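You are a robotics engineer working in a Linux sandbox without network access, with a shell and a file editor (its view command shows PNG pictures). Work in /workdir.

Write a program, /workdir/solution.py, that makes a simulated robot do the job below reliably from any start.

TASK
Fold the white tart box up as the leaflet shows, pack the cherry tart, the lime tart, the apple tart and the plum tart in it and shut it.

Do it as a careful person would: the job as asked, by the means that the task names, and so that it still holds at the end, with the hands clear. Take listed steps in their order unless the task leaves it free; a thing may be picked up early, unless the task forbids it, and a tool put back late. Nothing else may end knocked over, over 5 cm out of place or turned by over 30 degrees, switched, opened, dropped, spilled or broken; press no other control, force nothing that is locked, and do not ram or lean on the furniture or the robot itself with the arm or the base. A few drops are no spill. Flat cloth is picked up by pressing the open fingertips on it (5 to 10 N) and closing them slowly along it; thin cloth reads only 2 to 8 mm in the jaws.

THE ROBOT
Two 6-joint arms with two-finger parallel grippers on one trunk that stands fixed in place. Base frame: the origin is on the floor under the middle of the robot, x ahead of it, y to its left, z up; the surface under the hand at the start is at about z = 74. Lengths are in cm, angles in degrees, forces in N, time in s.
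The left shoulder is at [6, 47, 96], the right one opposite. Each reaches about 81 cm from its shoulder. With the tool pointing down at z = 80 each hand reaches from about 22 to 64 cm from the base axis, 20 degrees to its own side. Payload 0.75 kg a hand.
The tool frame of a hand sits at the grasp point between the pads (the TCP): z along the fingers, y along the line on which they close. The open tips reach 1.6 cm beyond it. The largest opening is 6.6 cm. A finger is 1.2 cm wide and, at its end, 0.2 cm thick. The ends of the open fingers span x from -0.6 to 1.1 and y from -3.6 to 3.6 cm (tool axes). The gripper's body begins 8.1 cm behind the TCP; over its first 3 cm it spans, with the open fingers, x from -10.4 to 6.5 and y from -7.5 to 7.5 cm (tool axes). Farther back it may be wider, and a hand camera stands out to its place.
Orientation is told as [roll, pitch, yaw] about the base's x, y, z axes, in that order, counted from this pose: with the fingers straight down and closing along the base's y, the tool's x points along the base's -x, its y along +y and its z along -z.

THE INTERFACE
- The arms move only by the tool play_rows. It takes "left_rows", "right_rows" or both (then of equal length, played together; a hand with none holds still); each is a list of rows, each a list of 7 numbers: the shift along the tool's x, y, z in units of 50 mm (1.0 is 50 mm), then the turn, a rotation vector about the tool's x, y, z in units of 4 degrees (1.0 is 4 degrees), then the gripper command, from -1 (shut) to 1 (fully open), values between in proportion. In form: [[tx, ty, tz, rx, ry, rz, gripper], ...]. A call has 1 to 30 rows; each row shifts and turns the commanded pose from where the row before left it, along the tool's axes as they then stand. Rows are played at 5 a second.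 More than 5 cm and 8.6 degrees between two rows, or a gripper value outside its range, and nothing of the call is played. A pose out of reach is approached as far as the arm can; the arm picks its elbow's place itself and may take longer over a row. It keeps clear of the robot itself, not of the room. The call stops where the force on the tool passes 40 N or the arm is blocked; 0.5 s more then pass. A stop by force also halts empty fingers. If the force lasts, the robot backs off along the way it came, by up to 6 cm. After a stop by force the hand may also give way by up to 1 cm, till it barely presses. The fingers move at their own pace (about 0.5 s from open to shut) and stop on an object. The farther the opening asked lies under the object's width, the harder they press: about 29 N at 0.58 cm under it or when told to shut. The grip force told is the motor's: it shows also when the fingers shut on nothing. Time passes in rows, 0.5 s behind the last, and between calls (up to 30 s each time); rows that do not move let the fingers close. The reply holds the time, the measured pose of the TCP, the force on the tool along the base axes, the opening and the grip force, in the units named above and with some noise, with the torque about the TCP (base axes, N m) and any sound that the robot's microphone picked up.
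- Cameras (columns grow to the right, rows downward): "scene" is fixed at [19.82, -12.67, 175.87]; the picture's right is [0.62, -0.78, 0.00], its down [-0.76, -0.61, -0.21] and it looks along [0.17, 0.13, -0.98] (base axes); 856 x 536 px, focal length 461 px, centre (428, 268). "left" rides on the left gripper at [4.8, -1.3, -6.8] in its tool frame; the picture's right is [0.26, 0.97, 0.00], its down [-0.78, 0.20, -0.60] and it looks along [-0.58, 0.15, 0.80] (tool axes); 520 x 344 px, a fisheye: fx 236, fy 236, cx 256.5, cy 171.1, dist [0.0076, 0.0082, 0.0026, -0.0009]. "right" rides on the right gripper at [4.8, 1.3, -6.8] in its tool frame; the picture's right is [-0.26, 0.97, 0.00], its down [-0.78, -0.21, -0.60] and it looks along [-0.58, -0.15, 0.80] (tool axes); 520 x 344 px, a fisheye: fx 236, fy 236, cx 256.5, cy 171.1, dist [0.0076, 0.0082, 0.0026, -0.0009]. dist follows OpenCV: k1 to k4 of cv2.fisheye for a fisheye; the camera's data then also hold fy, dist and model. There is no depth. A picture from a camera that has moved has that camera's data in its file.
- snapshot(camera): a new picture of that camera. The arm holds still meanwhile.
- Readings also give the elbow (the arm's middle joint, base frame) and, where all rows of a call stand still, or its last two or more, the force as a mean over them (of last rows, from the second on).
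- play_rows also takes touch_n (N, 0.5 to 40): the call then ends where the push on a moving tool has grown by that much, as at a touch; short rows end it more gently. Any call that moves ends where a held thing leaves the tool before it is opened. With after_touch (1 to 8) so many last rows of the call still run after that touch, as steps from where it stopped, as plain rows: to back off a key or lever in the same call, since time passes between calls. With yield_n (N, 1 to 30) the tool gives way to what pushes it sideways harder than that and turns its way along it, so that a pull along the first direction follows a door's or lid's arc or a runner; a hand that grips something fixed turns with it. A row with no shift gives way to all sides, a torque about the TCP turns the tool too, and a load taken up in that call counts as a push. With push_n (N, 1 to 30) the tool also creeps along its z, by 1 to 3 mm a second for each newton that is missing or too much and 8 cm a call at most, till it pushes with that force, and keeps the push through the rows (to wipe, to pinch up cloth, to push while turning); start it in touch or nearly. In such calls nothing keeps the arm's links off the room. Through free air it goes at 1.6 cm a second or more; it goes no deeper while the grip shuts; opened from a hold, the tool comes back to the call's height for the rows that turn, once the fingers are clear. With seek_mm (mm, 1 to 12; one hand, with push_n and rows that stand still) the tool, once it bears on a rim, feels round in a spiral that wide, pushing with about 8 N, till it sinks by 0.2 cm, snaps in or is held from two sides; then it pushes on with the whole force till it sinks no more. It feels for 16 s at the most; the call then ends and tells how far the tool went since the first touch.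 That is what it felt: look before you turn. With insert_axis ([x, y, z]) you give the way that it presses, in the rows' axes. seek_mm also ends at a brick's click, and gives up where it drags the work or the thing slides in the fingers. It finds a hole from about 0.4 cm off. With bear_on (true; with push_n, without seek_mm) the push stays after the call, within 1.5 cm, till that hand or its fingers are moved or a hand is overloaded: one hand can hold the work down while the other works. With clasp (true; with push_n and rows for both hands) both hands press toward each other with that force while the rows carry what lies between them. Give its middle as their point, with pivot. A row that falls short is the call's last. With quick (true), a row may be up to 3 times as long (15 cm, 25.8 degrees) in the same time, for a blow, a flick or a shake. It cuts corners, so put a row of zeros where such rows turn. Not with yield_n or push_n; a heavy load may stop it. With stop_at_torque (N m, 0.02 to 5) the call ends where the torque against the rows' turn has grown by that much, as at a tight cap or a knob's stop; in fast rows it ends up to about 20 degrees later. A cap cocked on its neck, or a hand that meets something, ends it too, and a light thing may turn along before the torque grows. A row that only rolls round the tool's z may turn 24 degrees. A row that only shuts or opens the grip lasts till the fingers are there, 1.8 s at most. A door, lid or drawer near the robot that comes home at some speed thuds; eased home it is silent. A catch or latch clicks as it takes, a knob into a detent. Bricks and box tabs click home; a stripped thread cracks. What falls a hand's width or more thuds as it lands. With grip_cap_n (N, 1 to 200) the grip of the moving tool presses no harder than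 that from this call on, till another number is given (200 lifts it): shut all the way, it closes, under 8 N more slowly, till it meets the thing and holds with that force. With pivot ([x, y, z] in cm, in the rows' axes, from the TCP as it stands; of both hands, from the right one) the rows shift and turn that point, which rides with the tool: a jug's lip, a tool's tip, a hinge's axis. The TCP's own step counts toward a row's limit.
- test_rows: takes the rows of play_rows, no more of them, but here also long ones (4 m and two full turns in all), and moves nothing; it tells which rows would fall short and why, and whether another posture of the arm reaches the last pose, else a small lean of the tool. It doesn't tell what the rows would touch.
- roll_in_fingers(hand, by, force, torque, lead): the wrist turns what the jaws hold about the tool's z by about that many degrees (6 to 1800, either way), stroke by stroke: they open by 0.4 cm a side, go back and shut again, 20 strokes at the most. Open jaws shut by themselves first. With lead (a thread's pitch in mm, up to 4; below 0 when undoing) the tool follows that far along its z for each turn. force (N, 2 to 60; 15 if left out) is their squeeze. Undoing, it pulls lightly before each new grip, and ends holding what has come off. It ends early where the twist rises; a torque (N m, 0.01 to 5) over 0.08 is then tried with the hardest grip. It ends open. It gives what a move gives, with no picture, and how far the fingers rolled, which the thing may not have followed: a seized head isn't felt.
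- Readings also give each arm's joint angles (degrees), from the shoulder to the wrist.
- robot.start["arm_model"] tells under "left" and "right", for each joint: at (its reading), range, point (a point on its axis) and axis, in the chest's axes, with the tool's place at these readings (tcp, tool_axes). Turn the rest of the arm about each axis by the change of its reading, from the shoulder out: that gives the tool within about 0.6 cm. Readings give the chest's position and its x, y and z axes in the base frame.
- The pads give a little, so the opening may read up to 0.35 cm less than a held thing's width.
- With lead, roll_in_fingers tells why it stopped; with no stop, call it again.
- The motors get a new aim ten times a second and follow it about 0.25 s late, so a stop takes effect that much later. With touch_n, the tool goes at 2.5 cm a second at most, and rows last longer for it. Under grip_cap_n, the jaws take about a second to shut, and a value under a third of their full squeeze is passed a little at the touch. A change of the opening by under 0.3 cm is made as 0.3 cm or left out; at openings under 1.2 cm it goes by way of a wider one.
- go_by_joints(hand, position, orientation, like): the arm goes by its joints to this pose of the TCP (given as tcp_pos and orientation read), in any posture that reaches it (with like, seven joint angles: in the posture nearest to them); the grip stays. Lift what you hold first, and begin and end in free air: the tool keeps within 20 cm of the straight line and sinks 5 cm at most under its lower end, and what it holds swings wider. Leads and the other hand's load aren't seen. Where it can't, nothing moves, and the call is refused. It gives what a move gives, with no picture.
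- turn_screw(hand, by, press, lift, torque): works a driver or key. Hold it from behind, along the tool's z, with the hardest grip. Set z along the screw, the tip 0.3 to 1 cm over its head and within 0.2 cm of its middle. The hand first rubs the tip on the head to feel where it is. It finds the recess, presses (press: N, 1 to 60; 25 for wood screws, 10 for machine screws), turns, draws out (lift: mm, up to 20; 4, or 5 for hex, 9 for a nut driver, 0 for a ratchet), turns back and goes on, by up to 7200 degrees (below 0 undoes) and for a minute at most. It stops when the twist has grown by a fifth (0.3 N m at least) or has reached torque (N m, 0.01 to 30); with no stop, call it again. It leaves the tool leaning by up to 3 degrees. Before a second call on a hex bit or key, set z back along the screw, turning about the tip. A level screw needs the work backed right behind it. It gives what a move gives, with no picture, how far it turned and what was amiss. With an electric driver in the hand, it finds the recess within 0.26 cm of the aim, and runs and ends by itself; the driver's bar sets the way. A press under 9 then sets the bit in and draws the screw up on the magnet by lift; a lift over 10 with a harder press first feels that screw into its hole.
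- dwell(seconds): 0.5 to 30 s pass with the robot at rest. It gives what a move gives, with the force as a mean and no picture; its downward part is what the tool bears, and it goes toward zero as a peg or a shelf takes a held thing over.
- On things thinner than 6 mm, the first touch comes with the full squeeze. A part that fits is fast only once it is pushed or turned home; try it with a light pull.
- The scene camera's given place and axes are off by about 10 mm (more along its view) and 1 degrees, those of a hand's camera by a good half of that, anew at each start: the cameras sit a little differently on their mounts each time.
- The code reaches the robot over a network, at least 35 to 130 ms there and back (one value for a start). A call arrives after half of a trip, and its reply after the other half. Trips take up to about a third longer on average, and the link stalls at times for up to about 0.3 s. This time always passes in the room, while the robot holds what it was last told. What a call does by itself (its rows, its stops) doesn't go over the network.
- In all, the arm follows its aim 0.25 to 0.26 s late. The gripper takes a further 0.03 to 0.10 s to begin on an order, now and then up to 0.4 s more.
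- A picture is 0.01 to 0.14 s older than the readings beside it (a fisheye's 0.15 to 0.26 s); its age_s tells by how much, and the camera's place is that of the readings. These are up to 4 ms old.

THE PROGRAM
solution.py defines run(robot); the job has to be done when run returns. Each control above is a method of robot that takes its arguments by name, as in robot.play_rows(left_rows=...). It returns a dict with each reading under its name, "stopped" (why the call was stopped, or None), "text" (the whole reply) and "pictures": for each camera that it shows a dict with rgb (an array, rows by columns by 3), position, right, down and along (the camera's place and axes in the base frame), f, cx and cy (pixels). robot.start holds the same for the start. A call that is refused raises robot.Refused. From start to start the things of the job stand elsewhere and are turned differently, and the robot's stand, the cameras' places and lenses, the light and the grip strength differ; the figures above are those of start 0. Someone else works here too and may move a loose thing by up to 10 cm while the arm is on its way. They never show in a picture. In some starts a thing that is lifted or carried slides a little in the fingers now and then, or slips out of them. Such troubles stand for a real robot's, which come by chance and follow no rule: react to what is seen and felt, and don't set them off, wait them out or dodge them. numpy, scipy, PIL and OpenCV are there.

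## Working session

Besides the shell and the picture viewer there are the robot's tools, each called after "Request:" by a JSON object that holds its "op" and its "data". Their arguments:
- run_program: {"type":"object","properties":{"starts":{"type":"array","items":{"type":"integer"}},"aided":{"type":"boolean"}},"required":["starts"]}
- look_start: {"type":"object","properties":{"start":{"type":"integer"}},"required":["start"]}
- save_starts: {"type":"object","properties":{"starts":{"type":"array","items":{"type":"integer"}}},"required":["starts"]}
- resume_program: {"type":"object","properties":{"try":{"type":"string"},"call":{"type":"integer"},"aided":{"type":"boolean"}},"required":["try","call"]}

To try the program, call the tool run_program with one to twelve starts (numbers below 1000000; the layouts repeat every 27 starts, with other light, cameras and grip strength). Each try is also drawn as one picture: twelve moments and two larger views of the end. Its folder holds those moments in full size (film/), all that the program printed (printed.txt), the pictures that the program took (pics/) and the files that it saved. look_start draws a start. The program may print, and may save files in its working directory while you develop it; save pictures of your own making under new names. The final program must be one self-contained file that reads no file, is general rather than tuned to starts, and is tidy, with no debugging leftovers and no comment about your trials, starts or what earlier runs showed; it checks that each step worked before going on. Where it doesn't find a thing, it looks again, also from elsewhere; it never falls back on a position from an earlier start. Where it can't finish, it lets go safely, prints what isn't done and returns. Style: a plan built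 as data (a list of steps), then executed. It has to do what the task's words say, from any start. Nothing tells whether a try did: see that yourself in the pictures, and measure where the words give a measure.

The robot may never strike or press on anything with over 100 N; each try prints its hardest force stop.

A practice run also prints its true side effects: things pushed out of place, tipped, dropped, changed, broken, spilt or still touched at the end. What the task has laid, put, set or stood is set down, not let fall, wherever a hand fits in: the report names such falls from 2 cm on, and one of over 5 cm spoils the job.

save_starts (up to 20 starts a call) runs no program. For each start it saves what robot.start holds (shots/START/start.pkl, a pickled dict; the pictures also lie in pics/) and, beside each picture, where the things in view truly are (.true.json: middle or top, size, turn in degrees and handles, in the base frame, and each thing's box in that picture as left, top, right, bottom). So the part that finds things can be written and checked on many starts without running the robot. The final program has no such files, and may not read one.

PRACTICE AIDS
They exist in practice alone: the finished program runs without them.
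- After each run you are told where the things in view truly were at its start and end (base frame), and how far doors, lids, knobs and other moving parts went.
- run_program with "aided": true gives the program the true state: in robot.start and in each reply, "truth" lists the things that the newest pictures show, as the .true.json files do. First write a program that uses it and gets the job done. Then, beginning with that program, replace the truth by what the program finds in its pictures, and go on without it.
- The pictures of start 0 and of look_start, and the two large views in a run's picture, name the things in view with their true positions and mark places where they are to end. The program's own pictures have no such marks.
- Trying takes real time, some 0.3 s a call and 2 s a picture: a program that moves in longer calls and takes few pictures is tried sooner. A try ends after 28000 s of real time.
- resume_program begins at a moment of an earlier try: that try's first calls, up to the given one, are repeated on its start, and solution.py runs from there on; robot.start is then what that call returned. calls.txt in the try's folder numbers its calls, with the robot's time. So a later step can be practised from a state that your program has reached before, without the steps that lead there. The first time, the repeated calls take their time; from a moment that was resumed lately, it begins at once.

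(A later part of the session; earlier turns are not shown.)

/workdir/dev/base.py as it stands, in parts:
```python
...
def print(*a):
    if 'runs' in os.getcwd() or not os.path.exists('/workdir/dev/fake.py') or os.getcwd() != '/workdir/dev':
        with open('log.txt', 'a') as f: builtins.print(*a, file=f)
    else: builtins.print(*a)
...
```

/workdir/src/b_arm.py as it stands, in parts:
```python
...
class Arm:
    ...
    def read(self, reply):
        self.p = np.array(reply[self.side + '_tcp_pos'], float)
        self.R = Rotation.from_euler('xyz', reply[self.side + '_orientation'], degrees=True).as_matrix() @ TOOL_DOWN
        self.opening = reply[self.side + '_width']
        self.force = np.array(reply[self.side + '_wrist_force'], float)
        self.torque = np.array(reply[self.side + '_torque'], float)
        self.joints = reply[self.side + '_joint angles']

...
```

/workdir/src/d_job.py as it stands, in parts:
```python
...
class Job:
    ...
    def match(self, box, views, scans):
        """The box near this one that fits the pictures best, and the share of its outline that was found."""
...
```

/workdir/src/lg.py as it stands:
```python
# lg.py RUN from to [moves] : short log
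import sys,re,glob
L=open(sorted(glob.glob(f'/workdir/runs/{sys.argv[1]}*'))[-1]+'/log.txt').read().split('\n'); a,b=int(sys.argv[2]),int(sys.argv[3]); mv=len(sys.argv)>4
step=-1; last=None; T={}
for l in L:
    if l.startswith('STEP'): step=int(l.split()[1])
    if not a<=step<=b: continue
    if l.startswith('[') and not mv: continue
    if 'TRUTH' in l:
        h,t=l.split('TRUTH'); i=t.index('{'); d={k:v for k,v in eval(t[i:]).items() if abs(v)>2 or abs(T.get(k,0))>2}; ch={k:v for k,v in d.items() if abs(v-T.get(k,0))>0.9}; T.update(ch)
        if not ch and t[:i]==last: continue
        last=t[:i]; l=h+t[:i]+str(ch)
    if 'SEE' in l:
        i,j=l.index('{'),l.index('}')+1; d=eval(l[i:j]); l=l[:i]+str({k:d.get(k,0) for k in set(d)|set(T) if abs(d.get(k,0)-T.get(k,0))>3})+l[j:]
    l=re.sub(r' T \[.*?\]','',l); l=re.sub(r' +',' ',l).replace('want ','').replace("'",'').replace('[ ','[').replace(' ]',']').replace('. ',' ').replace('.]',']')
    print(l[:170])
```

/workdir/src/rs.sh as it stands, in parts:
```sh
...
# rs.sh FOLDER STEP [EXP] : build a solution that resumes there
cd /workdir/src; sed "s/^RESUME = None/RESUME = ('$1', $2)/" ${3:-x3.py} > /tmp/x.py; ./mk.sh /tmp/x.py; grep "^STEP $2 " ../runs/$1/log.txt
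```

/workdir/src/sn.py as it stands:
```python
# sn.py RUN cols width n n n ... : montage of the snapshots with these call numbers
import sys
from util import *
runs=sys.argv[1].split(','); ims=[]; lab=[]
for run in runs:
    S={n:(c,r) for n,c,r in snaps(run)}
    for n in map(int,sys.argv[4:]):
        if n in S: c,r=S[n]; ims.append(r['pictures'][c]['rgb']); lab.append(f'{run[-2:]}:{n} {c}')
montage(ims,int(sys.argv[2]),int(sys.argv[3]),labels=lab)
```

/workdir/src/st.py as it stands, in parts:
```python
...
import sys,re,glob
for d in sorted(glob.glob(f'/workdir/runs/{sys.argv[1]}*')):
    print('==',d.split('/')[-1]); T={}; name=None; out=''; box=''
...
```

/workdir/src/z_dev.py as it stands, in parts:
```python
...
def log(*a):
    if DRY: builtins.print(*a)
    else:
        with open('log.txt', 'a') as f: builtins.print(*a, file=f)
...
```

View /workdir/runs/060_start24/film.png

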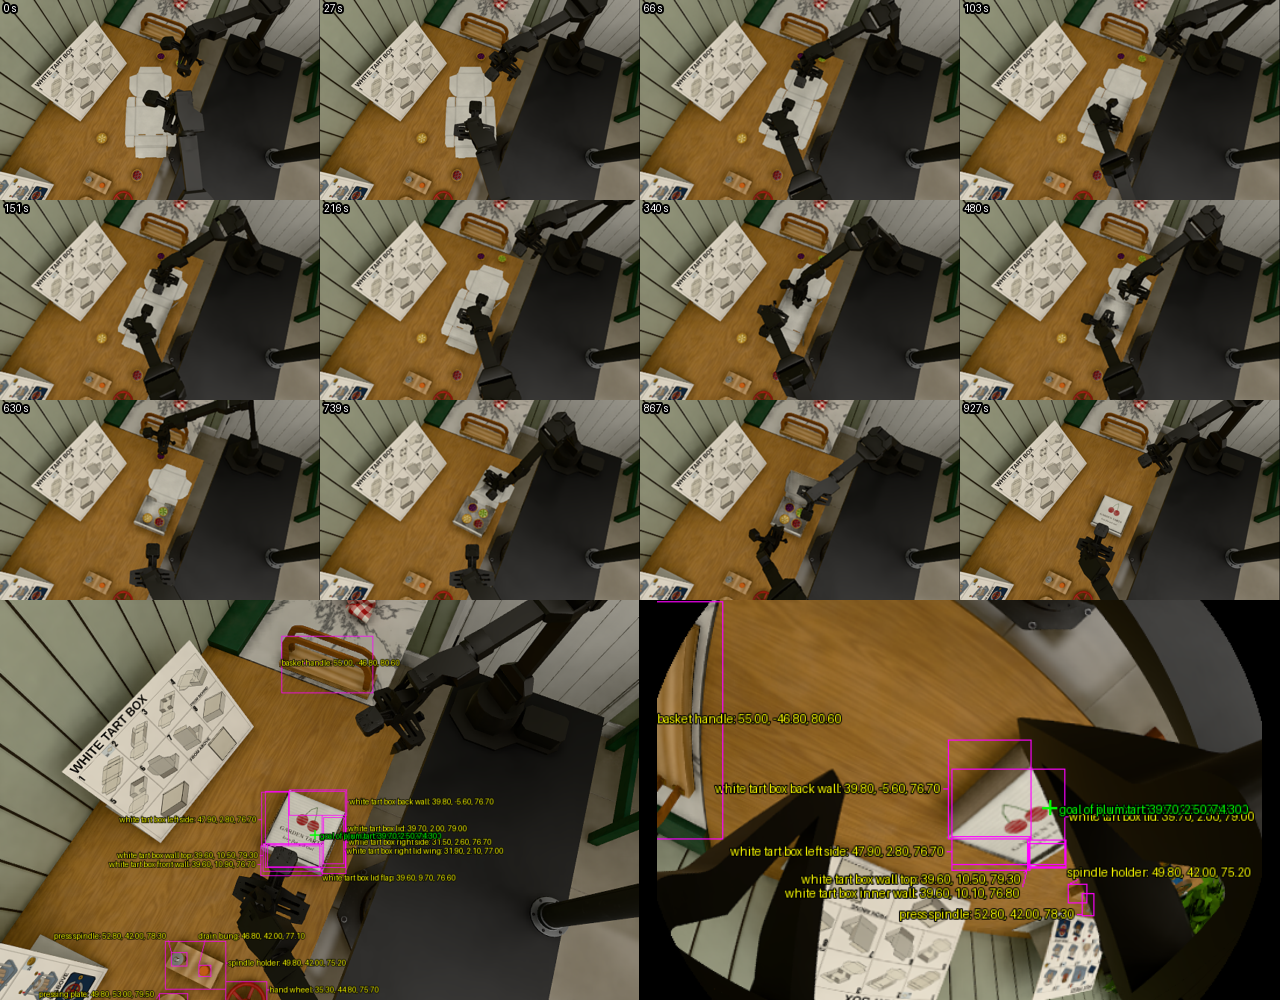

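```bash
cd /workdir/src && python3 lg.py 060_start5 5 5 1 | cut -c1-150 | head -70
```

```text
STEP 5 after call 178 t=244 crease_panel [side+, 80, 147, 1, 6.3, 3.5]
[179] t=248 l [-0 11 2.8] off [-0.05 0.02 -0.04] r [-0.1 0.2 -0] F [1 -1 2] w 2.99 gf 0.1
[179] t=248 r [-0 -19 2.8] off [-0.17 0.21 -0.21] r [-0.4 0.2 0.6] F [-2 -1 2] w 2.99 gf 0.1
[180] t=254 l [-0.08 12.61 11] off [0.06 0.13 -0.2] r [0.1 0 -0.4] F [-1 -1 -4] w 2.99 gf 0.1
[180] t=254 r [-0.47 -17.39 11] off [-0.01 0.16 -0.21] r [-0.1 0.1 0.2] F [-0 -1 -4] w 2.99 gf 0.1
 [181] left ([40.1, 3.3, 74.2], 0.0, 0) {inner: 21.1, front ear-: -5.8, back ear-: -5.8}
 SEE [40.04 3.7 0.27] {side-: 82.3} 0.79
[183] t=257 r [-13.2 -34.64 21.6] off [0.26 -0.02 0.21] r [0.1 -0.3 0.6] F [4 2 0] w 6.6 gf 0.0
[184] t=258 l [-3.55 5.85 12.1] off [-0.17 -0.2 0.14] r [-0.1 -0.1 -0.3] F [-5 7 0] w 6.6 gf 0.0
 [185] left ([40.1, 3.3, 74.2], 0.0, 0) {side-: 82.6}
[186] t=260 l [2.45 5.85 12.1] off [0.44 0.25 0.22] r [-0.2 0 0.1] F [-7 7 -1] w 6.6 gf 0.3
 SEE [39.98 3.63 0.32] {} 0.76
 stroke -1 0 44 -2.3 0.8
[189] t=263 l [8.09 6.3 0.27] off [-0.14 0.16 -0.1] r [0.6 0.4 -0.3] F [-9 7 18] w 6.54 gf 0.1
[190] t=266 l [7.3 6.3 0.3] off [-0.36 0.16 -0.24] r [-1.2 1.5 1.5] F [7 -4 10] w 4.81 gf 0.1
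 [191] right ([40.1, 3.2, 74.1], 1.0, 0) {}
[192] t=268 l [7.3 6.3 8] off [0.21 0.08 0.03] r [-0 -0.5 -0] F [-7 7 0] w 6.58 gf 0.1
[193] t=270 l [-3.55 5.85 12.1] off [0.09 0.04 -0.14] r [0.3 0.1 -0.4] F [5 -7 -2] w 6.58 gf 0.1
 [194] left ([40.0, 3.2, 74.2], 1.0, 0) {}
[195] t=272 l [2.45 5.85 12.1] off [0.25 0.38 0.2] r [-0.2 -0.1 0] F [-7 6 -1] w 6.58 gf 0.1
 SEE [39.85 3.54 1.66] {} 0.76
 stroke -1 0 44 -1.8 1.2
[198] t=274 l [8.09 6.3 0.28] off [0.04 0.28 -0.13] r [0.1 0.2 -0.1] F [1 -1 18] w 6.6 gf 0.2
[199] t=278 l [7.3 6.3 0.3] off [-0.18 0.22 -0.19] r [-1.1 1.7 1.7] F [6 -3 11] w 5.02 gf 0.0
 [200] right ([40.1, 3.1, 74.1], 3.0, 0) {side+: 2.8}
[201] t=280 l [7.3 6.3 8] off [0.14 -0.02 0.23] r [-0.1 -0.2 -0.1] F [-7 6 0] w 6.6 gf 0.1
[202] t=282 l [-3.55 5.85 12.1] off [-0.18 -0.2 -0.2] r [0.1 0.2 -0.2] F [5 -7 -1] w 6.6 gf 0.1
 [203] left ([39.9, 3.0, 74.2], 3.0, 0) {}
[204] t=284 l [2.45 5.85 12.1] off [0.09 0.01 0.11] r [-0.1 -0 0.1] F [-7 7 -1] w 6.6 gf 0.0
 SEE [39.82 3.38 3.3] {} 0.76
 stroke -1 0 44 -2.8 1.4
[207] t=287 l [8.09 6.3 0.26] off [-0.27 0.4 -0.07] r [0.8 0.3 -0.3] F [-7 5 21] w 6.44 gf 0.0
[208] t=290 l [7.3 6.3 0.3] off [-0.1 0.34 -0.27] r [-0.9 1.3 1.7] F [6 -4 13] w 4.67 gf 0.1
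 [209] right ([39.7, 2.8, 74.2], 5.0, 0) {side+: 8.2}
[210] t=292 l [7.3 6.3 8] off [0.28 0.18 0.08] r [-0.1 -0.4 -0.3] F [-7 7 -0] w 6.58 gf 0.0
[211] t=294 l [-3.55 5.85 12.1] off [0.12 -0.02 -0.03] r [0.3 0.1 -0.3] F [6 -6 -2] w 6.58 gf 0.0
 [212] left ([39.5, 2.8, 74.2], 5.0, 0) {}
[213] t=296 l [2.45 5.85 12.1] off [0.45 0.05 0.26] r [-0.1 0.1 -0] F [-3 2 1] w 6.58 gf 0.1
 SEE [39.43 3.17 5.68] {} 0.76
 stroke -1 0 44 -1.3 1.8
[216] t=298 l [8.06 6.3 0.28] off [-0.12 0.43 -0.12] r [0.8 0.6 -0.4] F [-5 6 19] w 6.6 gf 0.8
[217] t=302 l [7.27 6.3 0.3] off [-0 0.3 -0.35] r [-0.9 1.6 1.7] F [5 -3 16] w 4.57 gf 0.0
 [218] right ([39.1, 2.5, 74.2], 7.0, 0) {side+: 13.0}
[219] t=304 l [7.27 6.3 8] off [0.16 0.07 0.04] r [0 -0.2 -0.3] F [-6 7 0] w 6.6 gf 0.0
[220] t=306 l [-3.55 5.85 12.1] off [-0.17 -0.01 -0.16] r [0.4 0.3 -0] F [4 -8 -2] w 6.6 gf 0.0
 [221] left ([25.1, 1.1, 87.7], 6.0, 26) {side+: 12.0}
 !! [heard: thud]
[222] t=307 l [2.45 5.85 12.1] off [0.19 0.1 0.15] r [-0.1 0.1 -0.1] F [-5 6 -0] w 6.6 gf 0.0
 [223] left ([22.5, 2.4, 8.6], 177.0, 168) {}
 [224] right ([22.8, 2.4, 9.0], 177.0, 173) {}
 SEE [39.13 1.88 2.27] {side+: 105.0} 0.01
 [225] scene ([22.7, 2.4, 8.3], 177.0, 167) {}
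 SEE [26.99 -9.33 -21.33] {side+: 99.4} 0.03
 RETRY the box is not to be seen as it should be
[226] t=312 l [2.45 5.85 16.1] off [0.21 0.1 -0.11] r [0.1 0.3 -0.1] F [-0 1 -3] w 6.6 gf 0.0
[228] t=315 r [-15.75 -32.77 25.6] off [0.18 -0.2 0.09] r [0.2 -0.4 -0.2] F [-0 0 -4] w 6.6 gf 0.0
[230] t=319 l [-0 11 2.8] off [-0.06 -0.04 0.01] r [-0.1 -0.1 -0.1] F [1 -2 2] w 2.99 gf 0.0
[230] t=319 r [-0 -19 2.8] off [-0.26 -0.15 -0.1] r [-0.4 0.2 0.1] F [-4 -3 2] w 2.99 gf 0.0
[231] t=325 l [1.81 11.23 11] off [0.08 0.27 -0.19] r [0.3 0.2 0] F [-1 0 -4] w 2.99 gf 0.1
[231] t=325 r [-1.36 -18.6 11] off [-0.09 0.02 -0.05] r [-0 -0 0] F [-1 -0 -4] w 2.99 gf 0.0
 SEE [39.46 3.55 1.08] {side+: 7.9} 0.02
 SEE [26.84 12.18 -21.21] {side+: 7.9} 0.03
 RETRY the box is not to be seen as it should be
[235] t=329 l [0.11 10.57 16.6] off [0.16 0.15 -0.12] r [0.2 0 0.3] F [1 -0 -3] w 4.2 gf 0.1
[237] t=332 r [-0.09 -18.53 16.6] off [0.02 0.02 -0.04] r [-0.1 -0.2 0] F [-1 -1 -3] w 4.2 gf 0.1
[239] t=335 r [-13 -34.5 21.6] off [-0.02 0.02 0.27] r [0.1 -0.6 0.2] F [3 3 2] w 6.6 gf 0.0
[240] t=336 l [-3.55 5.85 12.1] off [-0.3 -0.06 0.1] r [0 0.1 -0.3] F [-1 2 2] w 6.6 gf 0.1
[242] t=338 l [2.45 5.85 12.1] off [-0 0.21 0.14] r [-0.1 -0.1 0.3] F [-7 6 -1] w 6.6 gf 0.1
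 SEE [39.74 3.54 -1.48] {side+: 105.0} 0.01
 SEE [26.34 -10.41 -19.28] {side+: 105.2} 0.04
```

```bash
cd /workdir/src && python3 sn.py 060_start5 3 640 200 209 218 212 221 223
```

```text
(1920, 846)
```

View /tmp/m.png

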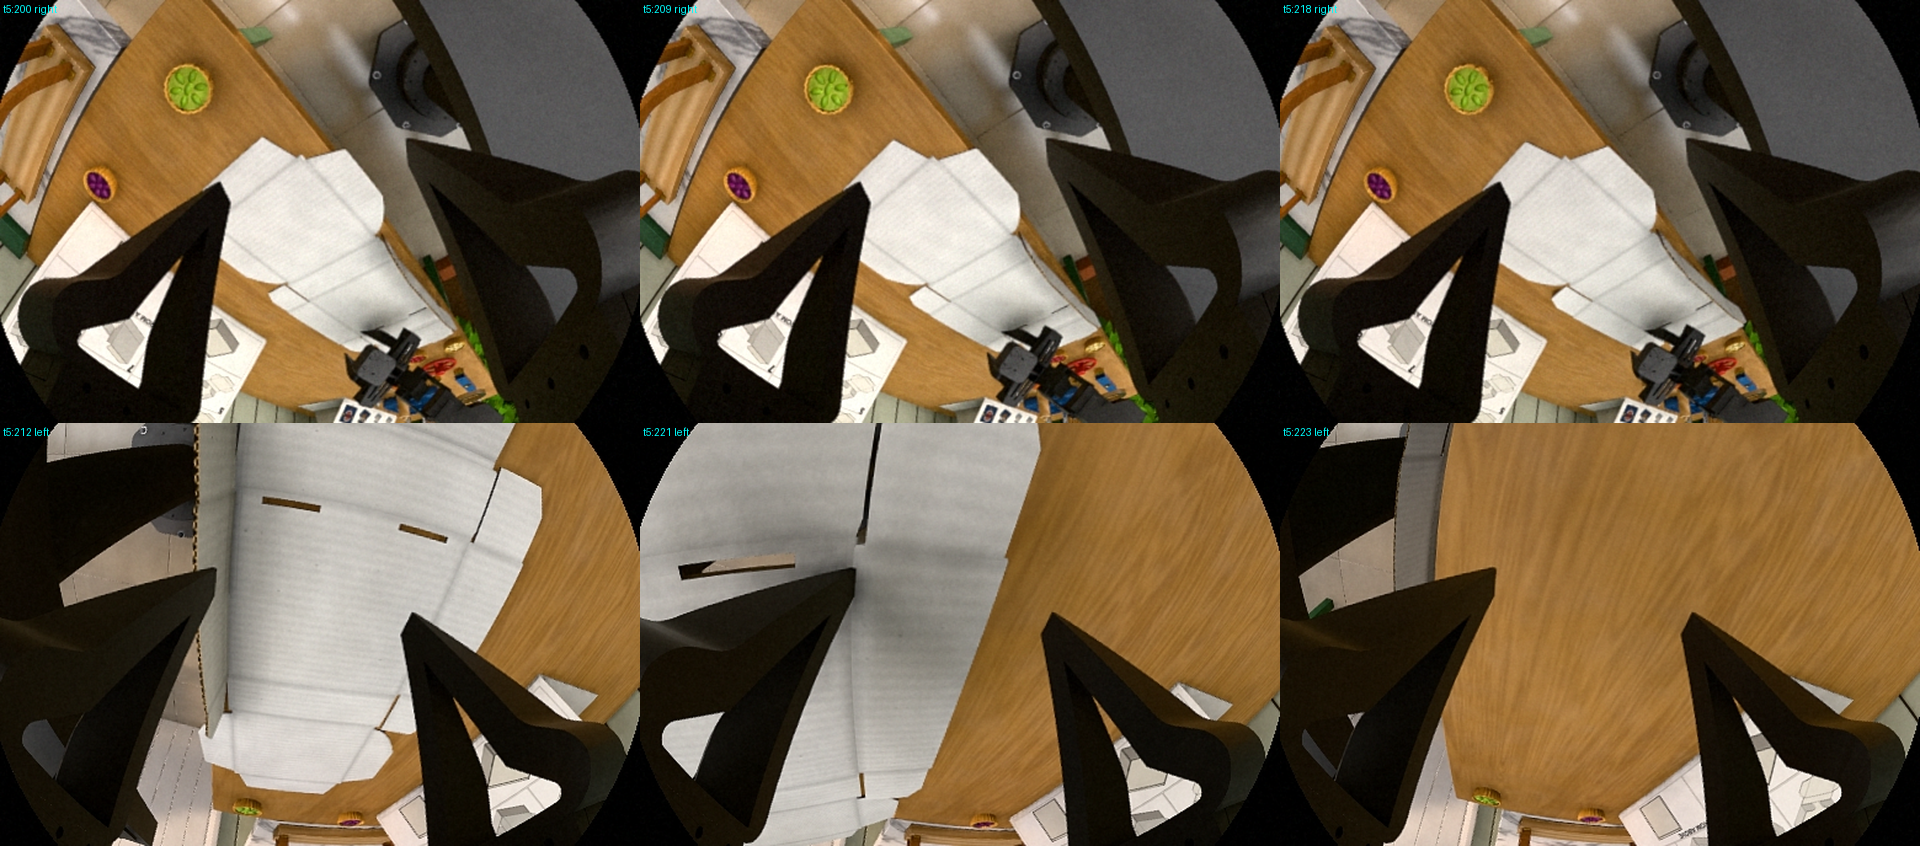

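```bash
cd /workdir/src && cat > sk.py <<'E'
# sk.py RUN panel maxAngle : table of strokes
import sys,re,glob,numpy as np
def arr(s): return np.array([float(x) for x in s.split()])
for d in sorted(glob.glob(f'/workdir/runs/{sys.argv[1]}*')):
    L=open(d+'/log.txt').read().split('\n'); name=None; T={}; box=None; see=None
    for i,l in enumerate(L):
        if l.startswith('STEP'):
            w=l.split(); name=w[7].strip("[',") if len(w)>7 else None
            tn=name.translate(str.maketrans('+-','-+')) if name and d.endswith(('start15','start42','start69','start96')) else name
        elif 'TRUTH' in l:
            t=l.split('TRUTH')[1]; k=t.index('{'); T=eval(t[k:]); box=eval(t[:k]) or box
        elif 'SEE' in l: see=arr(l[l.index('[')+1:l.index(']')]); a0=eval(l[l.index('{'):l.index('}')+1]).get(name,0)
        elif 'stroke' in l and name and re.match(sys.argv[2],name) and float(sys.argv[4] if len(sys.argv)>4 else -9)<=a0<float(sys.argv[3]):
            mv=[];tr=[]
            for m in L[i+1:]:
                if m.startswith('['):
                    g=re.findall(r'\[([^\]]*)\]',m); mv.append((arr(g[2]),arr(g[3]),arr(g[4]),float(m.split(' w ')[1].split()[0])))
                elif 'TRUTH' in m:
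                    t=m.split('TRUTH')[1]; k=t.index('{'); tr.append((eval(t[:k]),eval(t[k:]).get(tn,0)))
                elif 'SEE' in m: a1=eval(m[m.index('{'):m.index('}')+1]).get(name,0); break
            b1=tr[0][0] or box
            f=lambda v:' '.join('%5.1f'%x for x in v); f2=lambda v:' '.join('%5.2f'%x for x in v)
            print(d[-7:].replace('start','').rjust(4),name,'|'.join(l.split()[1:5]).ljust(14),'%3d>%3d>%3d'%(a0,tr[0][1],a1),'err',f(see[:2]-box[0][:2]),'mv',f(np.r_[np.array(b1[0][:2])-box[0][:2],(b1[1]-box[1]+90)%180-90]),'| off',f2(mv[0][0]),'Fz %2d'%mv[0][2][2],'w %.2f'%mv[0][3],'| off',f2(mv[1][0]),'Fz %2d'%mv[1][2][2],'w %.2f'%mv[1][3])
E
python3 sk.py 060 'side\+' 16; python3 sk.py 060 'side-' 12; python3 sk.py 060 'wing' 12
```

```text
  _0 side+ -1|0|44|-2.3     0>  0>  0 err   0.1  -0.6 mv   0.0  -0.1   1.0 | off -0.23  0.42 -0.05 Fz 20 w 6.47 | off -0.31  0.28 -0.14 Fz 11 w 4.76
  _0 side+ -1|0|44|-1.8     0>  4>  4 err   0.2  -0.5 mv  -0.3  -0.1   2.0 | off -0.14  0.22 -0.06 Fz 18 w 6.55 | off -0.25  0.14 -0.10 Fz 13 w 4.88
  _0 side+ -1|0|44|-2.8     4>  9>  9 err   0.2  -0.6 mv  -0.4  -0.4   3.0 | off -0.34  0.33  0.03 Fz 20 w 6.47 | off -0.14  0.30 -0.19 Fz 16 w 4.64
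  _0 side+ -1|0|44|-1.3     9> 54> 22 err   0.2  -0.6 mv  -0.5  -0.3   3.0 | off -0.16  0.28 -0.04 Fz 17 w 6.59 | off -0.25  0.24 -0.07 Fz 11 w 4.80
  11 side+ -1|9|44|-2.3     0>  6>  6 err   0.1  -0.5 mv   0.0  -0.2   2.0 | off  0.01  0.62  0.04 Fz 20 w 6.52 | off  0.07  0.59 -0.09 Fz 12 w 4.90
  11 side+ -1|0|44|-1.8     6> 48> 21 err   0.1  -0.5 mv  -0.4  -0.4   3.0 | off -0.05  0.49  0.04 Fz 21 w 6.59 | off  0.09  0.53  0.01 Fz 14 w 4.54
  15 side+ 1|0|44|-2.3      0> 12> 11 err   0.0  -0.2 mv  -0.1   0.2  -2.0 | off -0.18  0.38  0.20 Fz 22 w 6.46 | off -0.20  0.26  0.00 Fz 12 w 4.74
  15 side+ 1|0|44|-1.8     11> 61> 29 err   0.1  -0.2 mv  -0.1   0.2  -2.0 | off -0.06  0.24  0.12 Fz 21 w 6.59 | off  0.10  0.17  0.13 Fz 16 w 4.80
  16 side+ -1|9|44|-2.3     0> 15> 15 err  -0.2  -0.1 mv   0.2  -0.2   2.0 | off -0.04  0.32  0.05 Fz 20 w 6.52 | off  0.05  0.28 -0.04 Fz 13 w 5.07
  16 side+ -1|9|44|-1.8    15> 65> 31 err  -0.1  -0.1 mv   0.0  -0.1   2.0 | off  0.02  0.21  0.04 Fz 20 w 6.59 | off  0.31  0.22  0.02 Fz 15 w 4.74
  21 side+ -1|0|44|-2.3     0> 18> 18 err  -0.2   0.0 mv  -0.1  -0.3   3.0 | off  0.09  0.33  0.05 Fz 18 w 6.53 | off -0.15  0.30 -0.07 Fz  3 w 4.79
  24 side+ -1|0|44|-2.3     0>  8>  8 err   0.3   0.6 mv   0.1  -0.3   2.0 | off  0.12  0.21 -0.12 Fz 20 w 6.55 | off  0.03  0.17 -0.20 Fz 11 w 4.79
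  24 side+ -1|0|44|-1.8     8> 24> 23 err   0.3   0.7 mv  -0.1  -0.4   4.0 | off  0.06  0.10 -0.10 Fz 19 w 6.60 | off  0.17  0.19 -0.11 Fz  0 w 4.79
  _5 side+ -1|0|44|-2.3     0>  0>  0 err  -0.1   0.3 mv   0.0  -0.1   1.0 | off -0.14  0.16 -0.10 Fz 18 w 6.54 | off -0.36  0.16 -0.24 Fz 10 w 4.81
  _5 side+ -1|0|44|-1.8     0>  2>  2 err  -0.1   0.3 mv   0.1  -0.1   2.0 | off  0.04  0.28 -0.13 Fz 18 w 6.60 | off -0.18  0.22 -0.19 Fz 11 w 5.02
  _5 side+ -1|0|44|-2.8     2>  8>  7 err  -0.1   0.4 mv  -0.2  -0.2   2.0 | off -0.27  0.40 -0.07 Fz 21 w 6.44 | off -0.10  0.34 -0.27 Fz 13 w 4.67
  _5 side+ -1|0|44|-1.3     7> 13>105 err  -0.1   0.4 mv  -0.4  -0.3   2.0 | off -0.12  0.43 -0.12 Fz 19 w 6.60 | off -0.00  0.30 -0.35 Fz 16 w 4.57
  _7 side+ -1|0|44|-2.3     0>  0>  0 err   0.2   0.0 mv  -0.3  -0.1   2.0 | off -0.04  0.12  0.08 Fz 19 w 6.51 | off -0.26  0.22  0.01 Fz 11 w 4.99
  _7 side+ -1|0|44|-1.8     0>  6>  6 err   0.2   0.1 mv  -0.3  -0.2   2.0 | off -0.32  0.16  0.04 Fz 19 w 6.60 | off -0.24  0.19 -0.07 Fz 11 w 4.74
  _7 side+ -1|0|44|-2.8     6> 51> 21 err   0.2   0.1 mv  -0.1  -0.3   3.0 | off  0.02  0.18  0.12 Fz 19 w 6.48 | off  0.06  0.31 -0.00 Fz 18 w 4.93
  _0 side- 1|0|44|-2.3      0> 18> 17 err   0.3  -0.6 mv   0.1  -0.1  -1.0 | off -0.47  0.06  0.02 Fz 21 w 6.59 | off -0.31  0.11 -0.18 Fz  4 w 4.84
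  11 side- 1|0|32|-2.3      0> 38> 13 err   0.1  -0.5 mv   0.0  -0.1   0.0 | off -0.11  0.27 -0.00 Fz 20 w 6.59 | off  0.07  0.19  0.07 Fz 19 w 5.47
  15 side- -1|0|32|-2.3     0> 36> 12 err   0.1  -0.3 mv   0.0   0.0   0.0 | off -0.21  0.07  0.17 Fz 24 w 6.59 | off  0.02  0.09  0.07 Fz 20 w 5.25
  16 side- 1|0|32|-2.3      0> 35> 12 err  -0.0  -0.0 mv   0.1   0.0   0.0 | off -0.09  0.15  0.04 Fz 20 w 6.60 | off  0.04  0.06  0.04 Fz 20 w 5.24
  21 side- 1|0|32|-2.3      0> 37> 12 err  -0.1  -0.1 mv   0.0   0.0  -1.0 | off -0.28  0.25  0.10 Fz 22 w 6.58 | off -0.00  0.29  0.02 Fz 21 w 5.35
  24 side- 1|0|44|-2.3      0> 47> 19 err   0.3   0.7 mv   0.1   0.0  -1.0 | off -0.12  0.15 -0.06 Fz 20 w 6.60 | off -0.28  0.06 -0.18 Fz 17 w 5.04
  _5 side- 1|0|32|-2.3      0>  0>  0 err  -0.1   0.4 mv   0.0  -0.1   0.0 | off -0.48  0.10 -0.11 Fz 18 w 6.60 | off -0.07  0.08 -0.26 Fz 16 w 4.85
  _5 side- 1|0|32|-1.8      0> 35> 11 err  -0.0   0.4 mv   0.0   0.0   0.0 | off -0.33  0.17 -0.13 Fz 18 w 6.56 | off -0.10  0.17 -0.17 Fz 18 w 5.25
  _5 side- 1|-18|40|-2.8   11> 53> 24 err  -0.0   0.5 mv   0.4  -0.1   1.0 | off -0.24  0.34 -0.15 Fz 21 w 6.56 | off -0.45  0.20 -0.19 Fz  0 w 4.69
  _7 side- 1|0|32|-2.3      0> 37> 12 err   0.2  -0.0 mv   0.0  -0.1   0.0 | off -0.13  0.34  0.06 Fz 23 w 6.54 | off  0.04  0.31  0.02 Fz 20 w 5.33
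  _0 wing+ 1|0|44|-2.3     -1>  8>  6 err   0.3  -0.6 mv   0.2   0.1  -1.0 | off -0.27 -0.50 -0.08 Fz 17 w 6.51 | off -0.30 -0.29 -0.33 Fz 15 w 4.41
  _0 wing+ 1|0|44|-1.8      6> 57> 25 err   0.2  -0.6 mv  -0.1   0.1  -2.0 | off -0.15 -0.22 -0.16 Fz 18 w 6.59 | off -0.32 -0.19 -0.25 Fz 15 w 4.45
  _0 wing- -1|0|40|-2.3    -1> 57> 24 err   0.3  -0.5 mv   0.1   0.1   1.0 | off -0.17 -0.62 -0.08 Fz 21 w 6.59 | off -0.15 -0.61 -0.14 Fz 19 w 4.95
  15 wing+ -1|0|44|-2.3     0>  2>  1 err   0.2  -0.2 mv   0.2  -0.1   0.0 | off -0.31 -0.38  0.08 Fz 22 w 6.46 | off -0.17 -0.26 -0.09 Fz 20 w 4.61
  15 wing+ -1|0|44|-1.8     1> 58> 29 err   0.2  -0.1 mv   0.0  -0.1   1.0 | off -0.30 -0.51  0.05 Fz 22 w 6.56 | off  0.16 -0.51 -0.01 Fz 15 w 4.67
  15 wing- 1|0|44|-2.3      0>  0>  0 err   0.1  -0.3 mv  -0.1   0.0   0.0 | off -0.32 -0.32  0.01 Fz 20 w 6.59 | off  0.06 -0.25 -0.18 Fz 16 w 4.45
  15 wing- 1|0|44|-1.8      0>  4>  2 err   0.1  -0.2 mv   0.0   0.0   0.0 | off -0.34 -0.25  0.01 Fz 20 w 6.59 | off -0.06 -0.17 -0.08 Fz 17 w 4.74
  15 wing- 1|0|44|-2.8      2> 61> 28 err   0.2  -0.1 mv  -0.1   0.0   0.0 | off -0.27 -0.18  0.04 Fz 19 w 6.56 | off -0.20 -0.11 -0.09 Fz 19 w 4.64
  16 wing+ 1|0|44|-2.3     -1> 11>  9 err  -0.1  -0.3 mv   0.2   0.0  -1.0 | off -0.16 -0.10 -0.01 Fz 18 w 6.52 | off -0.58  0.10 -0.22 Fz 18 w 4.48
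  16 wing+ 1|0|44|-1.8      9> 72> 36 err  -0.1  -0.3 mv   0.1   0.0   0.0 | off -0.26 -0.19 -0.03 Fz 20 w 6.59 | off -0.09 -0.10 -0.07 Fz 15 w 4.49
  16 wing- -1|0|44|-2.3    -1> 61> 27 err  -0.0  -0.2 mv   0.0   0.0   0.0 | off -0.19 -0.24  0.01 Fz 22 w 6.54 | off -0.05 -0.35 -0.10 Fz 19 w 4.90
  21 wing+ 1|0|44|-2.3      0>  3>  2 err  -0.1   0.1 mv   0.1   0.2  -1.0 | off -0.14 -0.04  0.37 Fz 26 w 6.43 | off  0.14  0.01 -0.05 Fz 19 w 4.56
  21 wing+ 1|0|44|-1.8      2> 69> 31 err  -0.1   0.0 mv   0.0   0.0   0.0 | off -0.39  0.30  0.16 Fz 22 w 6.60 | off -0.19  0.37  0.21 Fz 22 w 5.12
  21 wing- -1|0|44|-2.3     0>  0>  0 err  -0.1  -0.0 mv   0.0   0.0   0.0 | off -0.35  0.42  0.16 Fz 26 w 6.55 | off  0.06  0.46 -0.05 Fz 18 w 4.46
  21 wing- -1|0|44|-1.8     0> 15> 15 err  -0.1  -0.0 mv   0.0   0.0   0.0 | off -0.05  0.06  0.14 Fz 26 w 6.57 | off  0.27  0.14 -0.00 Fz 19 w 4.51
  24 wing+ 1|0|44|-2.3     -1>  7>  5 err   0.3   0.8 mv   0.1   0.1  -1.0 | off -0.07 -0.08  0.13 Fz 18 w 6.58 | off -0.20 -0.09 -0.10 Fz 15 w 4.44
  24 wing+ 1|0|44|-1.8      5> 52> 22 err   0.2   0.7 mv  -0.2   0.1  -2.0 | off -0.41 -0.44  0.13 Fz 21 w 6.55 | off -0.00 -0.42 -0.05 Fz 15 w 4.44
  24 wing- -1|0|40|-2.3     0> 51> 22 err   0.2   0.6 mv  -0.1   0.0   0.0 | off -0.45 -0.12  0.05 Fz 18 w 6.58 | off -0.31 -0.01 -0.02 Fz 17 w 4.79
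  _7 wing+ 1|0|44|-2.3      0>  1>  0 err   0.2  -0.1 mv   0.0   0.0  -2.0 | off -0.27 -0.15  0.34 Fz 25 w 6.39 | off  0.00 -0.16 -0.06 Fz 17 w 4.68
  _7 wing+ 1|0|44|-1.8      0>  2>  1 err   0.2  -0.1 mv   0.1   0.0   0.0 | off -0.39 -0.38  0.10 Fz 22 w 6.60 | off -0.56 -0.27 -0.16 Fz 24 w 4.43
  _7 wing+ 1|0|44|-2.8      1> 12> 11 err   0.2  -0.1 mv   0.1   0.1  -2.0 | off -0.26 -0.40  0.16 Fz 24 w 6.39 | off -0.10 -0.24 -0.12 Fz 16 w 4.37
  _7 wing+ 1|0|44|-1.3     11> 27> 27 err   0.2  -0.0 mv  -0.4   0.3  -3.0 | off -0.31 -0.22  0.10 Fz 22 w 6.60 | off  0.04 -0.22 -0.10 Fz  3 w 4.22
  _7 wing- -1|0|44|-2.3     0> 58> 26 err   0.2  -0.0 mv   0.0   0.0   0.0 | off -0.08 -0.16  0.07 Fz 25 w 6.57 | off -0.07 -0.07  0.01 Fz 20 w 4.71
```

```bash
cd /workdir/src && python3 lg.py 060_start0 19 19 1 | cut -c1-165 | head -62
```

```text
STEP 19 after call 568 t=827 shut_lid []
[569] t=829 l [-2 16.82 14.85] off [-0.19 0.03 0.46] r [-0 -0.1 0.2] F [5 -3 -1] w 6.59 gf 0.0
[569] t=829 r [-10.58 -23.5 20.74] off [0.05 -0.07 0.11] r [-0.1 0.1 -0.1] F [4 4 -1] w 6.59 gf 0.0
 [570] left ([40.8, 4.2, 74.1], 1.0, 0) {front: 89.6, rim: 78.2, inner: 100.8, flap: 47.3, side+: 88.7, side-: 88.7, wing-: 90.9, front ear-: 89.6, back ear-: 92.7}
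 [571] right ([40.8, 4.2, 74.1], 1.0, 0) {wing+: 85.7}
 SEE [40.96 3.66 0.73] {rim: 90.1, back ear+: 91.8, inner: 90.0, front ear+: 90.0} 0.79
[572] t=833 l [-0 7.4 9.45] off [-0.38 -0.22 0.6] r [-0.3 -0.4 -0.4] F [-6 4 1] w 3.0 gf 0.0
[572] t=833 r [0 -19 2.8] off [0.05 -0.13 -0.1] r [-0.1 0.1 0.1] F [-2 -2 2] w 3.0 gf 0.0
[573] t=839 l [-1.46 7.7 11] off [-0.56 -0.34 0.43] r [0.2 -0.2 -0.2] F [1 -0 -4] w 3.0 gf 0.0
[573] t=839 r [-1.83 -19.15 11] off [-0.04 -0.22 -0.03] r [-0.1 -0.1 -0.4] F [-0 1 -3] w 3.0 gf 0.1
 [574] left ([39.4, 3.9, 74.1], 0.0, 0) {}
 [575] right ([39.4, 3.9, 74.1], 0.0, 0) {front ear+: 89.6}
 SEE [39.69 3.34 -0.26] {rim: 90.1, back ear+: 91.4, inner: 90.0} 0.94
[576] t=842 l [1.95 8.11 8.92] off [-0.37 -0.12 0.38] r [-0.1 0.2 -0.2] F [1 0 2] w 0.0 gf 22.7
[576] t=842 r [-7.65 -23.16 8.69] off [-0.13 -0.21 -0] r [-0.1 0.6 0] F [3 2 -3] w 3.0 gf 0.1
[577] t=844 l [1.5 6.8 5.2] off [-0.53 0.02 0.25] r [0.4 -0.6 -1] F [-2 -0 17] w 0.0 gf 22.5
[578] t=846 r [-7.65 -22.75 1.88] off [-0.03 -0.15 -0.01] r [0.1 0.2 -0.2] F [-2 -2 3] w 3.0 gf 0.0
[579] t=851 r [-7.65 -11.55 14.45] off [0.07 -0.24 0.02] r [0.6 0.1 -0.2] F [-3 -8 -2] w 0.23 gf 12.9
 [580] left ([39.5, 3.9, 74.4], 0.0, 2) {front: 90.5, rim: 80.3, inner: 98.8, lid: 11.0, wing-: 89.9, front ear+: 90.7}
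[581] t=855 r [-7.65 -18.37 12.04] off [0.26 -0.16 0.09] r [-0 -0.1 -0.1] F [0 -0 -3] w 2.54 gf 0.2
 [582] left ([39.5, 3.9, 74.1], 0.0, 0) {front: 89.6, lid: -1.3, front ear+: 89.6}
[583] t=856 l [1.5 8 9] off [-0.4 -0.19 0.29] r [-0.1 0.3 0.2] F [5 -3 -4] w 0.0 gf 23.3
[584] t=860 l [-2 16.82 14.85] off [-0.31 -0.04 0.45] r [-0.2 -0.2 -0.3] F [5 -3 -3] w 6.59 gf 0.0
[584] t=860 r [-10.58 -23.5 20.74] off [0.07 -0.36 0.1] r [0.2 0 -0.4] F [4 4 -1] w 6.59 gf 0.0
 SEE [39.68 3.44 0.3] {rim: 90.1, back ear+: 91.5, back: 14.4, inner: 90.0} 0.77
[587] t=864 l [1.95 8.11 8.92] off [-0.26 -0.12 0.49] r [-0.2 0.1 -0.2] F [-4 1 1] w 0.0 gf 22.7
[587] t=864 r [-7.65 -20.82 11.89] off [0.02 -0.18 -0.03] r [-0.2 0.2 -0.2] F [1 1 2] w 3.16 gf 0.0
[588] t=866 l [1.5 6.8 5.2] off [-0.34 0.03 0.24] r [0.3 -0.7 -0.9] F [-2 0 18] w 0.0 gf 22.5
[589] t=867 r [-7.65 -21.97 5.16] off [-0.18 -0.09 0.01] r [-0.3 0.2 0.2] F [1 1 3] w 3.16 gf 0.0
[590] t=873 r [-7.65 -11.55 14.45] off [0.03 -0.24 0.11] r [0.3 -0 -0] F [-5 -8 -2] w 0.23 gf 15.4
 [591] left ([39.6, 3.9, 74.5], 1.0, 2) {front: 90.5, rim: 82.0, inner: 97.7, back: 57.9, lid: 8.6}
[592] t=876 r [-7.65 -18.37 12.04] off [0.08 -0.29 0.07] r [0 -0.1 -0] F [-1 -0 -4] w 2.54 gf 0.1
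 [593] left ([39.6, 3.9, 74.1], 1.0, 0) {front: 89.5, back ear+: 91.9}
[594] t=878 l [1.5 8 9] off [-0.34 -0.18 0.14] r [-0.1 -0 0.1] F [4 -2 -5] w 0.0 gf 22.7
[595] t=881 l [-2 16.82 14.85] off [-0.25 -0.1 0.5] r [-0.1 -0.4 -0.2] F [5 -2 -2] w 6.59 gf 0.1
[595] t=881 r [-10.58 -23.5 20.74] off [0.06 -0.28 -0] r [-0 -0 0] F [3 4 -0] w 6.59 gf 0.2
 SEE [39.73 3.34 0.5] {rim: 90.2, back: 16.5, lid: 0, inner: 90.0} 0.74
[598] t=886 l [1.95 8.11 8.92] off [-0.18 -0.13 0.56] r [-0.3 -0 -0] F [-2 0 0] w 0.0 gf 22.8
[598] t=886 r [-1.05 -30.72 5.69] off [-0.23 -0.35 -0.21] r [-0 0.2 0.1] F [1 1 3] w 0.0 gf 6.5
[599] t=887 l [1.5 6.8 5.2] off [-0.47 0.1 0.23] r [0.6 -0.6 -0.9] F [-2 -1 18] w 0.0 gf 22.7
[600] t=893 r [-1.5 -5.25 10.63] off [0.21 -0.38 0.12] r [-0.2 -0 -0.2] F [-4 -5 4] w 6.36 gf 0.2
 [601] left ([39.6, 3.9, 74.1], 1.0, 0) {back: 90.6, lid: 23.9}
[602] t=895 r [-1.5 -2.96 8.31] off [0.3 -0.2 0.3] r [0.5 -0.3 -0.5] F [-3 -5 3] w 6.36 gf 0.6
 [603] left ([39.6, 3.9, 74.1], 1.0, 0) {lid: 55.7, wing+: 86.8}
[604] t=899 l [1.5 7.98 15.25] off [-0.31 -0.16 0.62] r [-0.1 -0.2 0.1] F [-3 4 -0] w 3.2 gf 0.2
[606] t=901 l [1.5 7.98 10.75] off [-0.24 -0.19 0.86] r [-0.3 -0.4 -0.1] F [0 -1 3] w 3.2 gf 0.0
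 [607] right ([39.6, 3.9, 74.1], 1.0, 0) {lid: 62.1}
[608] t=903 l [1.5 6.01 9.16] off [-0.01 0.16 0.41] r [0.2 -0.1 0.1] F [1 2 4] w 2.54 gf 0.6
[609] t=904 l [1.5 6.2 8.41] off [-0.07 0.15 0.48] r [-0.1 -0.4 0.3] F [-1 2 3] w 2.57 gf 0.7
[610] t=905 l [1.5 6.2 8.41] off [-0.09 0.09 -0.02] r [0 -0.1 0.3] F [-5 7 4] w 2.57 gf 1.4
 [611] right ([39.7, 3.7, 74.1], 0.0, 0) {back: 86.5, lid: 73.5, flap: 94.8}
[612] t=907 l [1.5 6.69 5.86] off [-0.01 -0.46 1.22] r [-1.4 -0.7 -0.2] F [-1 4 13] w 2.81 gf 8.2
[612] t=907 r [-1.5 -2.5 7.24] off [0.18 -0.4 -0.15] r [-0.2 0.2 -0.4] F [-5 -7 0] w 6.4 gf 0.7
 [613] right ([39.7, 3.4, 74.1], 0.0, 0) {front: 90.5, lid: 78.1, flap: 91.9, back ear-: 89.3}
[614] t=908 r [-1.5 -2.31 6.51] off [0.2 -0.49 0.52] r [0.3 0.1 -0] F [-7 -13 8] w 6.28 gf 0.1
[615] t=910 l [1.95 7.19 7.87] off [-0.28 -0.27 -0] r [-0.2 0.4 0.1] F [4 -2 -4] w 2.54 gf 0.0
 [616] left ([39.5, 4.2, 74.1], 2.0, 0) {front: 89.5, flap: 89.9}
[617] t=912 r [-1.5 -2.2 5.35] off [0.24 0.46 1.7] r [1.5 -0.8 -0] F [-7 -9 13] w 6.32 gf 0.1
 [618] left ([39.6, 4.3, 74.1], 2.0, 0) {back: 89.9, lid: 74.0, flap: 94.4}
[619] t=915 l [1.5 6 5.2] off [-0.22 -1.31 3.73] r [-2.8 -1.8 -0.7] F [-10 9 34] w 0.0 gf 21.3
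 [620] right ([39.7, 4.4, 74.1], 2.0, 0) {rim: 88.1, inner: 92.4, back: 85.9, lid: 78.6, flap: 89.5}
[621] t=917 l [1.5 6 12] off [-0.55 -0.44 0.45] r [-0.1 -0.3 -0.4] F [-0 -0 -3] w 0.0 gf 20.9
```

```bash
cd /workdir/src && python3 lg.py 060_start21 19 19 1 | cut -c1-165 | head -48
```

```text
STEP 19 after call 534 t=790 shut_lid []
[535] t=792 l [-2 16.82 14.85] off [0.24 -0.17 0.09] r [0.2 -0.3 0.4] F [6 -3 -2] w 6.55 gf 0.0
[535] t=792 r [-10.58 -23.5 20.74] off [-0.15 0.4 0.18] r [-0.6 0.2 0.6] F [4 4 0] w 6.55 gf 0.0
 [536] left ([46.6, 3.2, 74.1], 1.0, 0) {front: 89.5, rim: 84.8, inner: 94.4, flap: 53.4, side+: 88.9, side-: 88.9, wing-: 87.7, front ear+: 89.6, front ear-: 89.6}
 SEE [46.44 3.26 0.38] {back ear+: 92.3, wing+: 94.6, back ear-: 93.4, rim: 90.4, inner: 90.0} 0.86
[538] t=795 l [-3 7.4 9.45] off [0.08 -0.14 0.09] r [-0.1 -0.3 -0.1] F [-7 6 1] w 2.95 gf 0.0
[538] t=795 r [-3 -19 2.8] off [-0.04 0.15 -0.51] r [-0.7 0.6 0.5] F [-2 -1 2] w 2.95 gf 0.0
[539] t=802 l [-9.83 8.17 11] off [0.25 -0.39 -0.07] r [0.3 -0.1 0.1] F [0 0 -3] w 2.95 gf 0.0
[539] t=802 r [-10.02 -18.68 11] off [0.16 0.47 -0.26] r [-0.6 0.3 0.3] F [0 -0 -3] w 2.95 gf 0.1
 [540] left ([39.9, 3.4, 74.1], 2.0, 0) {back ear-: 93.5}
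 SEE [39.78 3.37 2.01] {back ear+: 92.3, wing+: 94.1, rim: 90.4, inner: 90.0} 0.94
[542] t=806 l [1.95 8.11 8.92] off [-0.04 -0.22 -0.01] r [0.2 -0.3 -0.5] F [1 -1 2] w 0.0 gf 25.6
[542] t=806 r [-7.65 -23.2 8.62] off [-0.08 0.48 -0.24] r [-0.6 0.4 0.3] F [5 3 -3] w 2.95 gf 0.1
[543] t=807 l [1.5 6.8 5.2] off [-0.23 -0.16 0.17] r [0.4 -0.4 -0.8] F [-4 1 19] w 0.0 gf 25.5
[544] t=809 r [-7.65 -22.75 1.81] off [-0.11 0.47 -0.18] r [-0.5 0.7 0.5] F [-3 -1 3] w 2.95 gf 0.1
[545] t=814 r [-7.65 -11.55 14.45] off [0.17 0.27 -0.36] r [-0.4 0.4 -0.1] F [-5 -10 -2] w 0.23 gf 14.1
 [546] left ([40.0, 3.3, 74.4], 2.0, 2) {front: 90.5, rim: 88.8, inner: 91.1, lid: 8.6, wing-: 89.2, front ear+: 90.5, front ear-: 90.5}
[547] t=818 r [-7.65 -18.37 12.04] off [-0.11 0.23 -0.3] r [-0.4 0.4 0.2] F [-0 0 -4] w 2.53 gf 0.0
 [548] left ([40.0, 3.3, 74.1], 2.0, 0) {front: 89.5, lid: -1.1, wing-: 87.7, front ear+: 89.6, front ear-: 89.6}
[549] t=819 l [1.5 8 9] off [-0.09 -0.24 -0.32] r [0.1 0 0.3] F [4 -4 -4] w 0.0 gf 26.3
[550] t=823 l [-2 16.82 14.85] off [0.05 -0.24 0] r [0 -0.1 0.1] F [5 -2 -2] w 6.58 gf 0.0
[550] t=823 r [-10.58 -23.5 20.74] off [-0.1 0.27 0.06] r [-0.2 0.1 0] F [4 3 -0] w 6.6 gf 0.0
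 SEE [39.92 3.37 1.2] {back ear+: 92.4, wing+: 93.3, back: 10.0, lid: 9.2} 0.57
[553] t=827 l [1.95 8.11 8.92] off [-0.24 -0.32 0.08] r [-0 0.1 -0.2] F [-5 3 2] w 0.0 gf 23.9
[553] t=827 r [-1.05 -30.74 5.63] off [0.05 0.33 -0.35] r [-0.6 0.4 0.1] F [2 1 2] w 0.23 gf 21.3
[554] t=829 l [1.5 6.8 5.2] off [-0.34 -0.26 0.2] r [0.3 -0.4 -1] F [-4 1 20] w 0.0 gf 23.6
[555] t=834 r [-1.5 -5.25 10.63] off [-0.23 0.61 -0.48] r [-0.3 0.7 0.6] F [-5 -3 3] w 6.43 gf 0.1
 [556] left ([40.8, 3.8, 74.1], 2.0, 0) {front: 90.6, rim: 90.7, inner: 89.7, back: 38.6, back ear+: 92.6}
[557] t=836 r [-1.5 -2.96 8.31] off [-0.35 0.45 -0.57] r [-0.3 0.7 0.3] F [-5 -5 1] w 6.43 gf 0.0
 [558] left ([40.8, 3.7, 74.1], 2.0, 0) {}
[559] t=840 l [1.5 7.86 14.96] off [0 -0.03 0.14] r [0 -0.1 -0.1] F [-6 5 -0] w 3.1 gf 0.1
 [560] left ([40.8, 3.7, 74.1], 2.0, 0) {front: 89.4, rim: 89.5, lid: -50.6}
[561] t=842 l [1.5 7.86 10.46] off [-0.03 -0.1 0.01] r [0.2 -0.1 0] F [-0 -2 1] w 3.1 gf 0.1
[563] t=844 l [1.5 6.01 9.16] off [-0.33 -0.47 0.04] r [0.2 0.2 -0.4] F [-0 -2 3] w 2.5 gf 0.1
[564] t=845 l [1.5 6.2 8.41] off [-0.42 -0.58 0.07] r [0.1 0.3 -0.3] F [1 -2 1] w 2.5 gf 0.1
[565] t=846 l [1.5 6.2 8.41] off [-0.15 0 -0.12] r [0.4 0.6 -0.3] F [-3 1 1] w 2.5 gf 0.0
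[567] t=848 l [1.5 6.69 5.86] off [-0.05 -0.07 -0.07] r [0.1 -0.1 -0.5] F [1 -1 3] w 2.5 gf 0.1
[567] t=848 r [-1.5 -2.5 7.24] off [-0.27 0.32 -0.59] r [-0.7 0.6 0.2] F [-5 -6 1] w 6.43 gf 0.0
[569] t=850 r [-1.5 -2.31 6.51] off [-0.26 0.37 -0.6] r [-0.6 0.4 0.4] F [-4 -7 2] w 6.43 gf 0.0
[570] t=852 l [1.95 7.19 7.87] off [0.27 0.15 -0.05] r [-0 0.2 0] F [5 -2 -4] w 2.5 gf 0.1
[572] t=854 r [-1.5 -2.2 5.35] off [-0 0.23 -0.48] r [-0.7 0.4 0.2] F [-4 -6 0] w 6.43 gf 0.1
[574] t=856 l [1.5 6 5.2] off [-0.2 0.38 -0.52] r [1 0.6 -0.3] F [1 0 2] w 0.0 gf 25.5
[576] t=859 l [1.5 6 12] off [0.04 0.04 0.01] r [0.3 0.4 0.3] F [1 1 -3] w 0.0 gf 25.6
[576] t=859 r [-1.5 -4 12] off [-0.08 0.45 -0.44] r [-0.7 0.6 0.4] F [6 7 -1] w 6.43 gf 0.0
[578] t=862 l [-2 16.82 14.85] off [0.12 -0.17 0.09] r [0.2 -0 -0.1] F [5 -4 -1] w 6.6 gf 0.1
[578] t=862 r [-10.58 -23.5 20.74] off [0.13 0.33 0] r [-0.3 0.2 0.2] F [3 4 0] w 6.43 gf 0.0
 [579] left ([40.8, 3.7, 74.1], 2.0, 0) {flap: 69.4}
 SEE [40.75 3.95 1.18] {wing+: 92.5, back: 9.5, lid: -4.0} 0.53
```

```bash
cd /workdir/src && python3 sn.py 060_start21 3 640 548 551 552 556 558 560; grep -n -e '\[551\]' -e '\[552\]' -e '\[556\]' -e '\[548\]' ../runs/060_start21/log.txt | cut -c1-330
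```

```text
(1920, 846)
703:   [548] left TRUTH ([40.0, 3.3, 74.1], 2.0, 0) {'front': 89.5, 'rim': 89.2, 'inner': 91.0, 'lid': -1.1, 'flap': 53.2, 'side+': 89.2, 'side-': 89.2, 'wing-': 87.7, 'front ear+': 89.6, 'front ear-': 89.6}
707:   [551] left TRUTH ([40.0, 3.3, 74.1], 2.0, 0) {'front': 89.4, 'rim': 88.1, 'inner': 91.1, 'lid': -1.2, 'flap': 53.2, 'side+': 89.2, 'side-': 89.2, 'wing-': 87.7, 'front ear+': 89.6, 'front ear-': 89.6}
708:   [552] right TRUTH ([40.0, 3.3, 74.1], 2.0, 0) {'front': 89.4, 'rim': 88.1, 'inner': 91.1, 'lid': -1.2, 'flap': 53.2, 'side+': 89.2, 'side-': 89.2, 'wing-': 87.7, 'front ear+': 89.6, 'front ear-': 89.6}
714:   [556] left TRUTH ([40.8, 3.8, 74.1], 2.0, 0) {'front': 90.6, 'rim': 90.7, 'inner': 89.7, 'back': 38.6, 'side+': 89.4, 'side-': 89.4, 'front ear+': 90.1, 'front ear-': 90.1, 'back ear+': 92.6, 'back ear-': 93.9}
```

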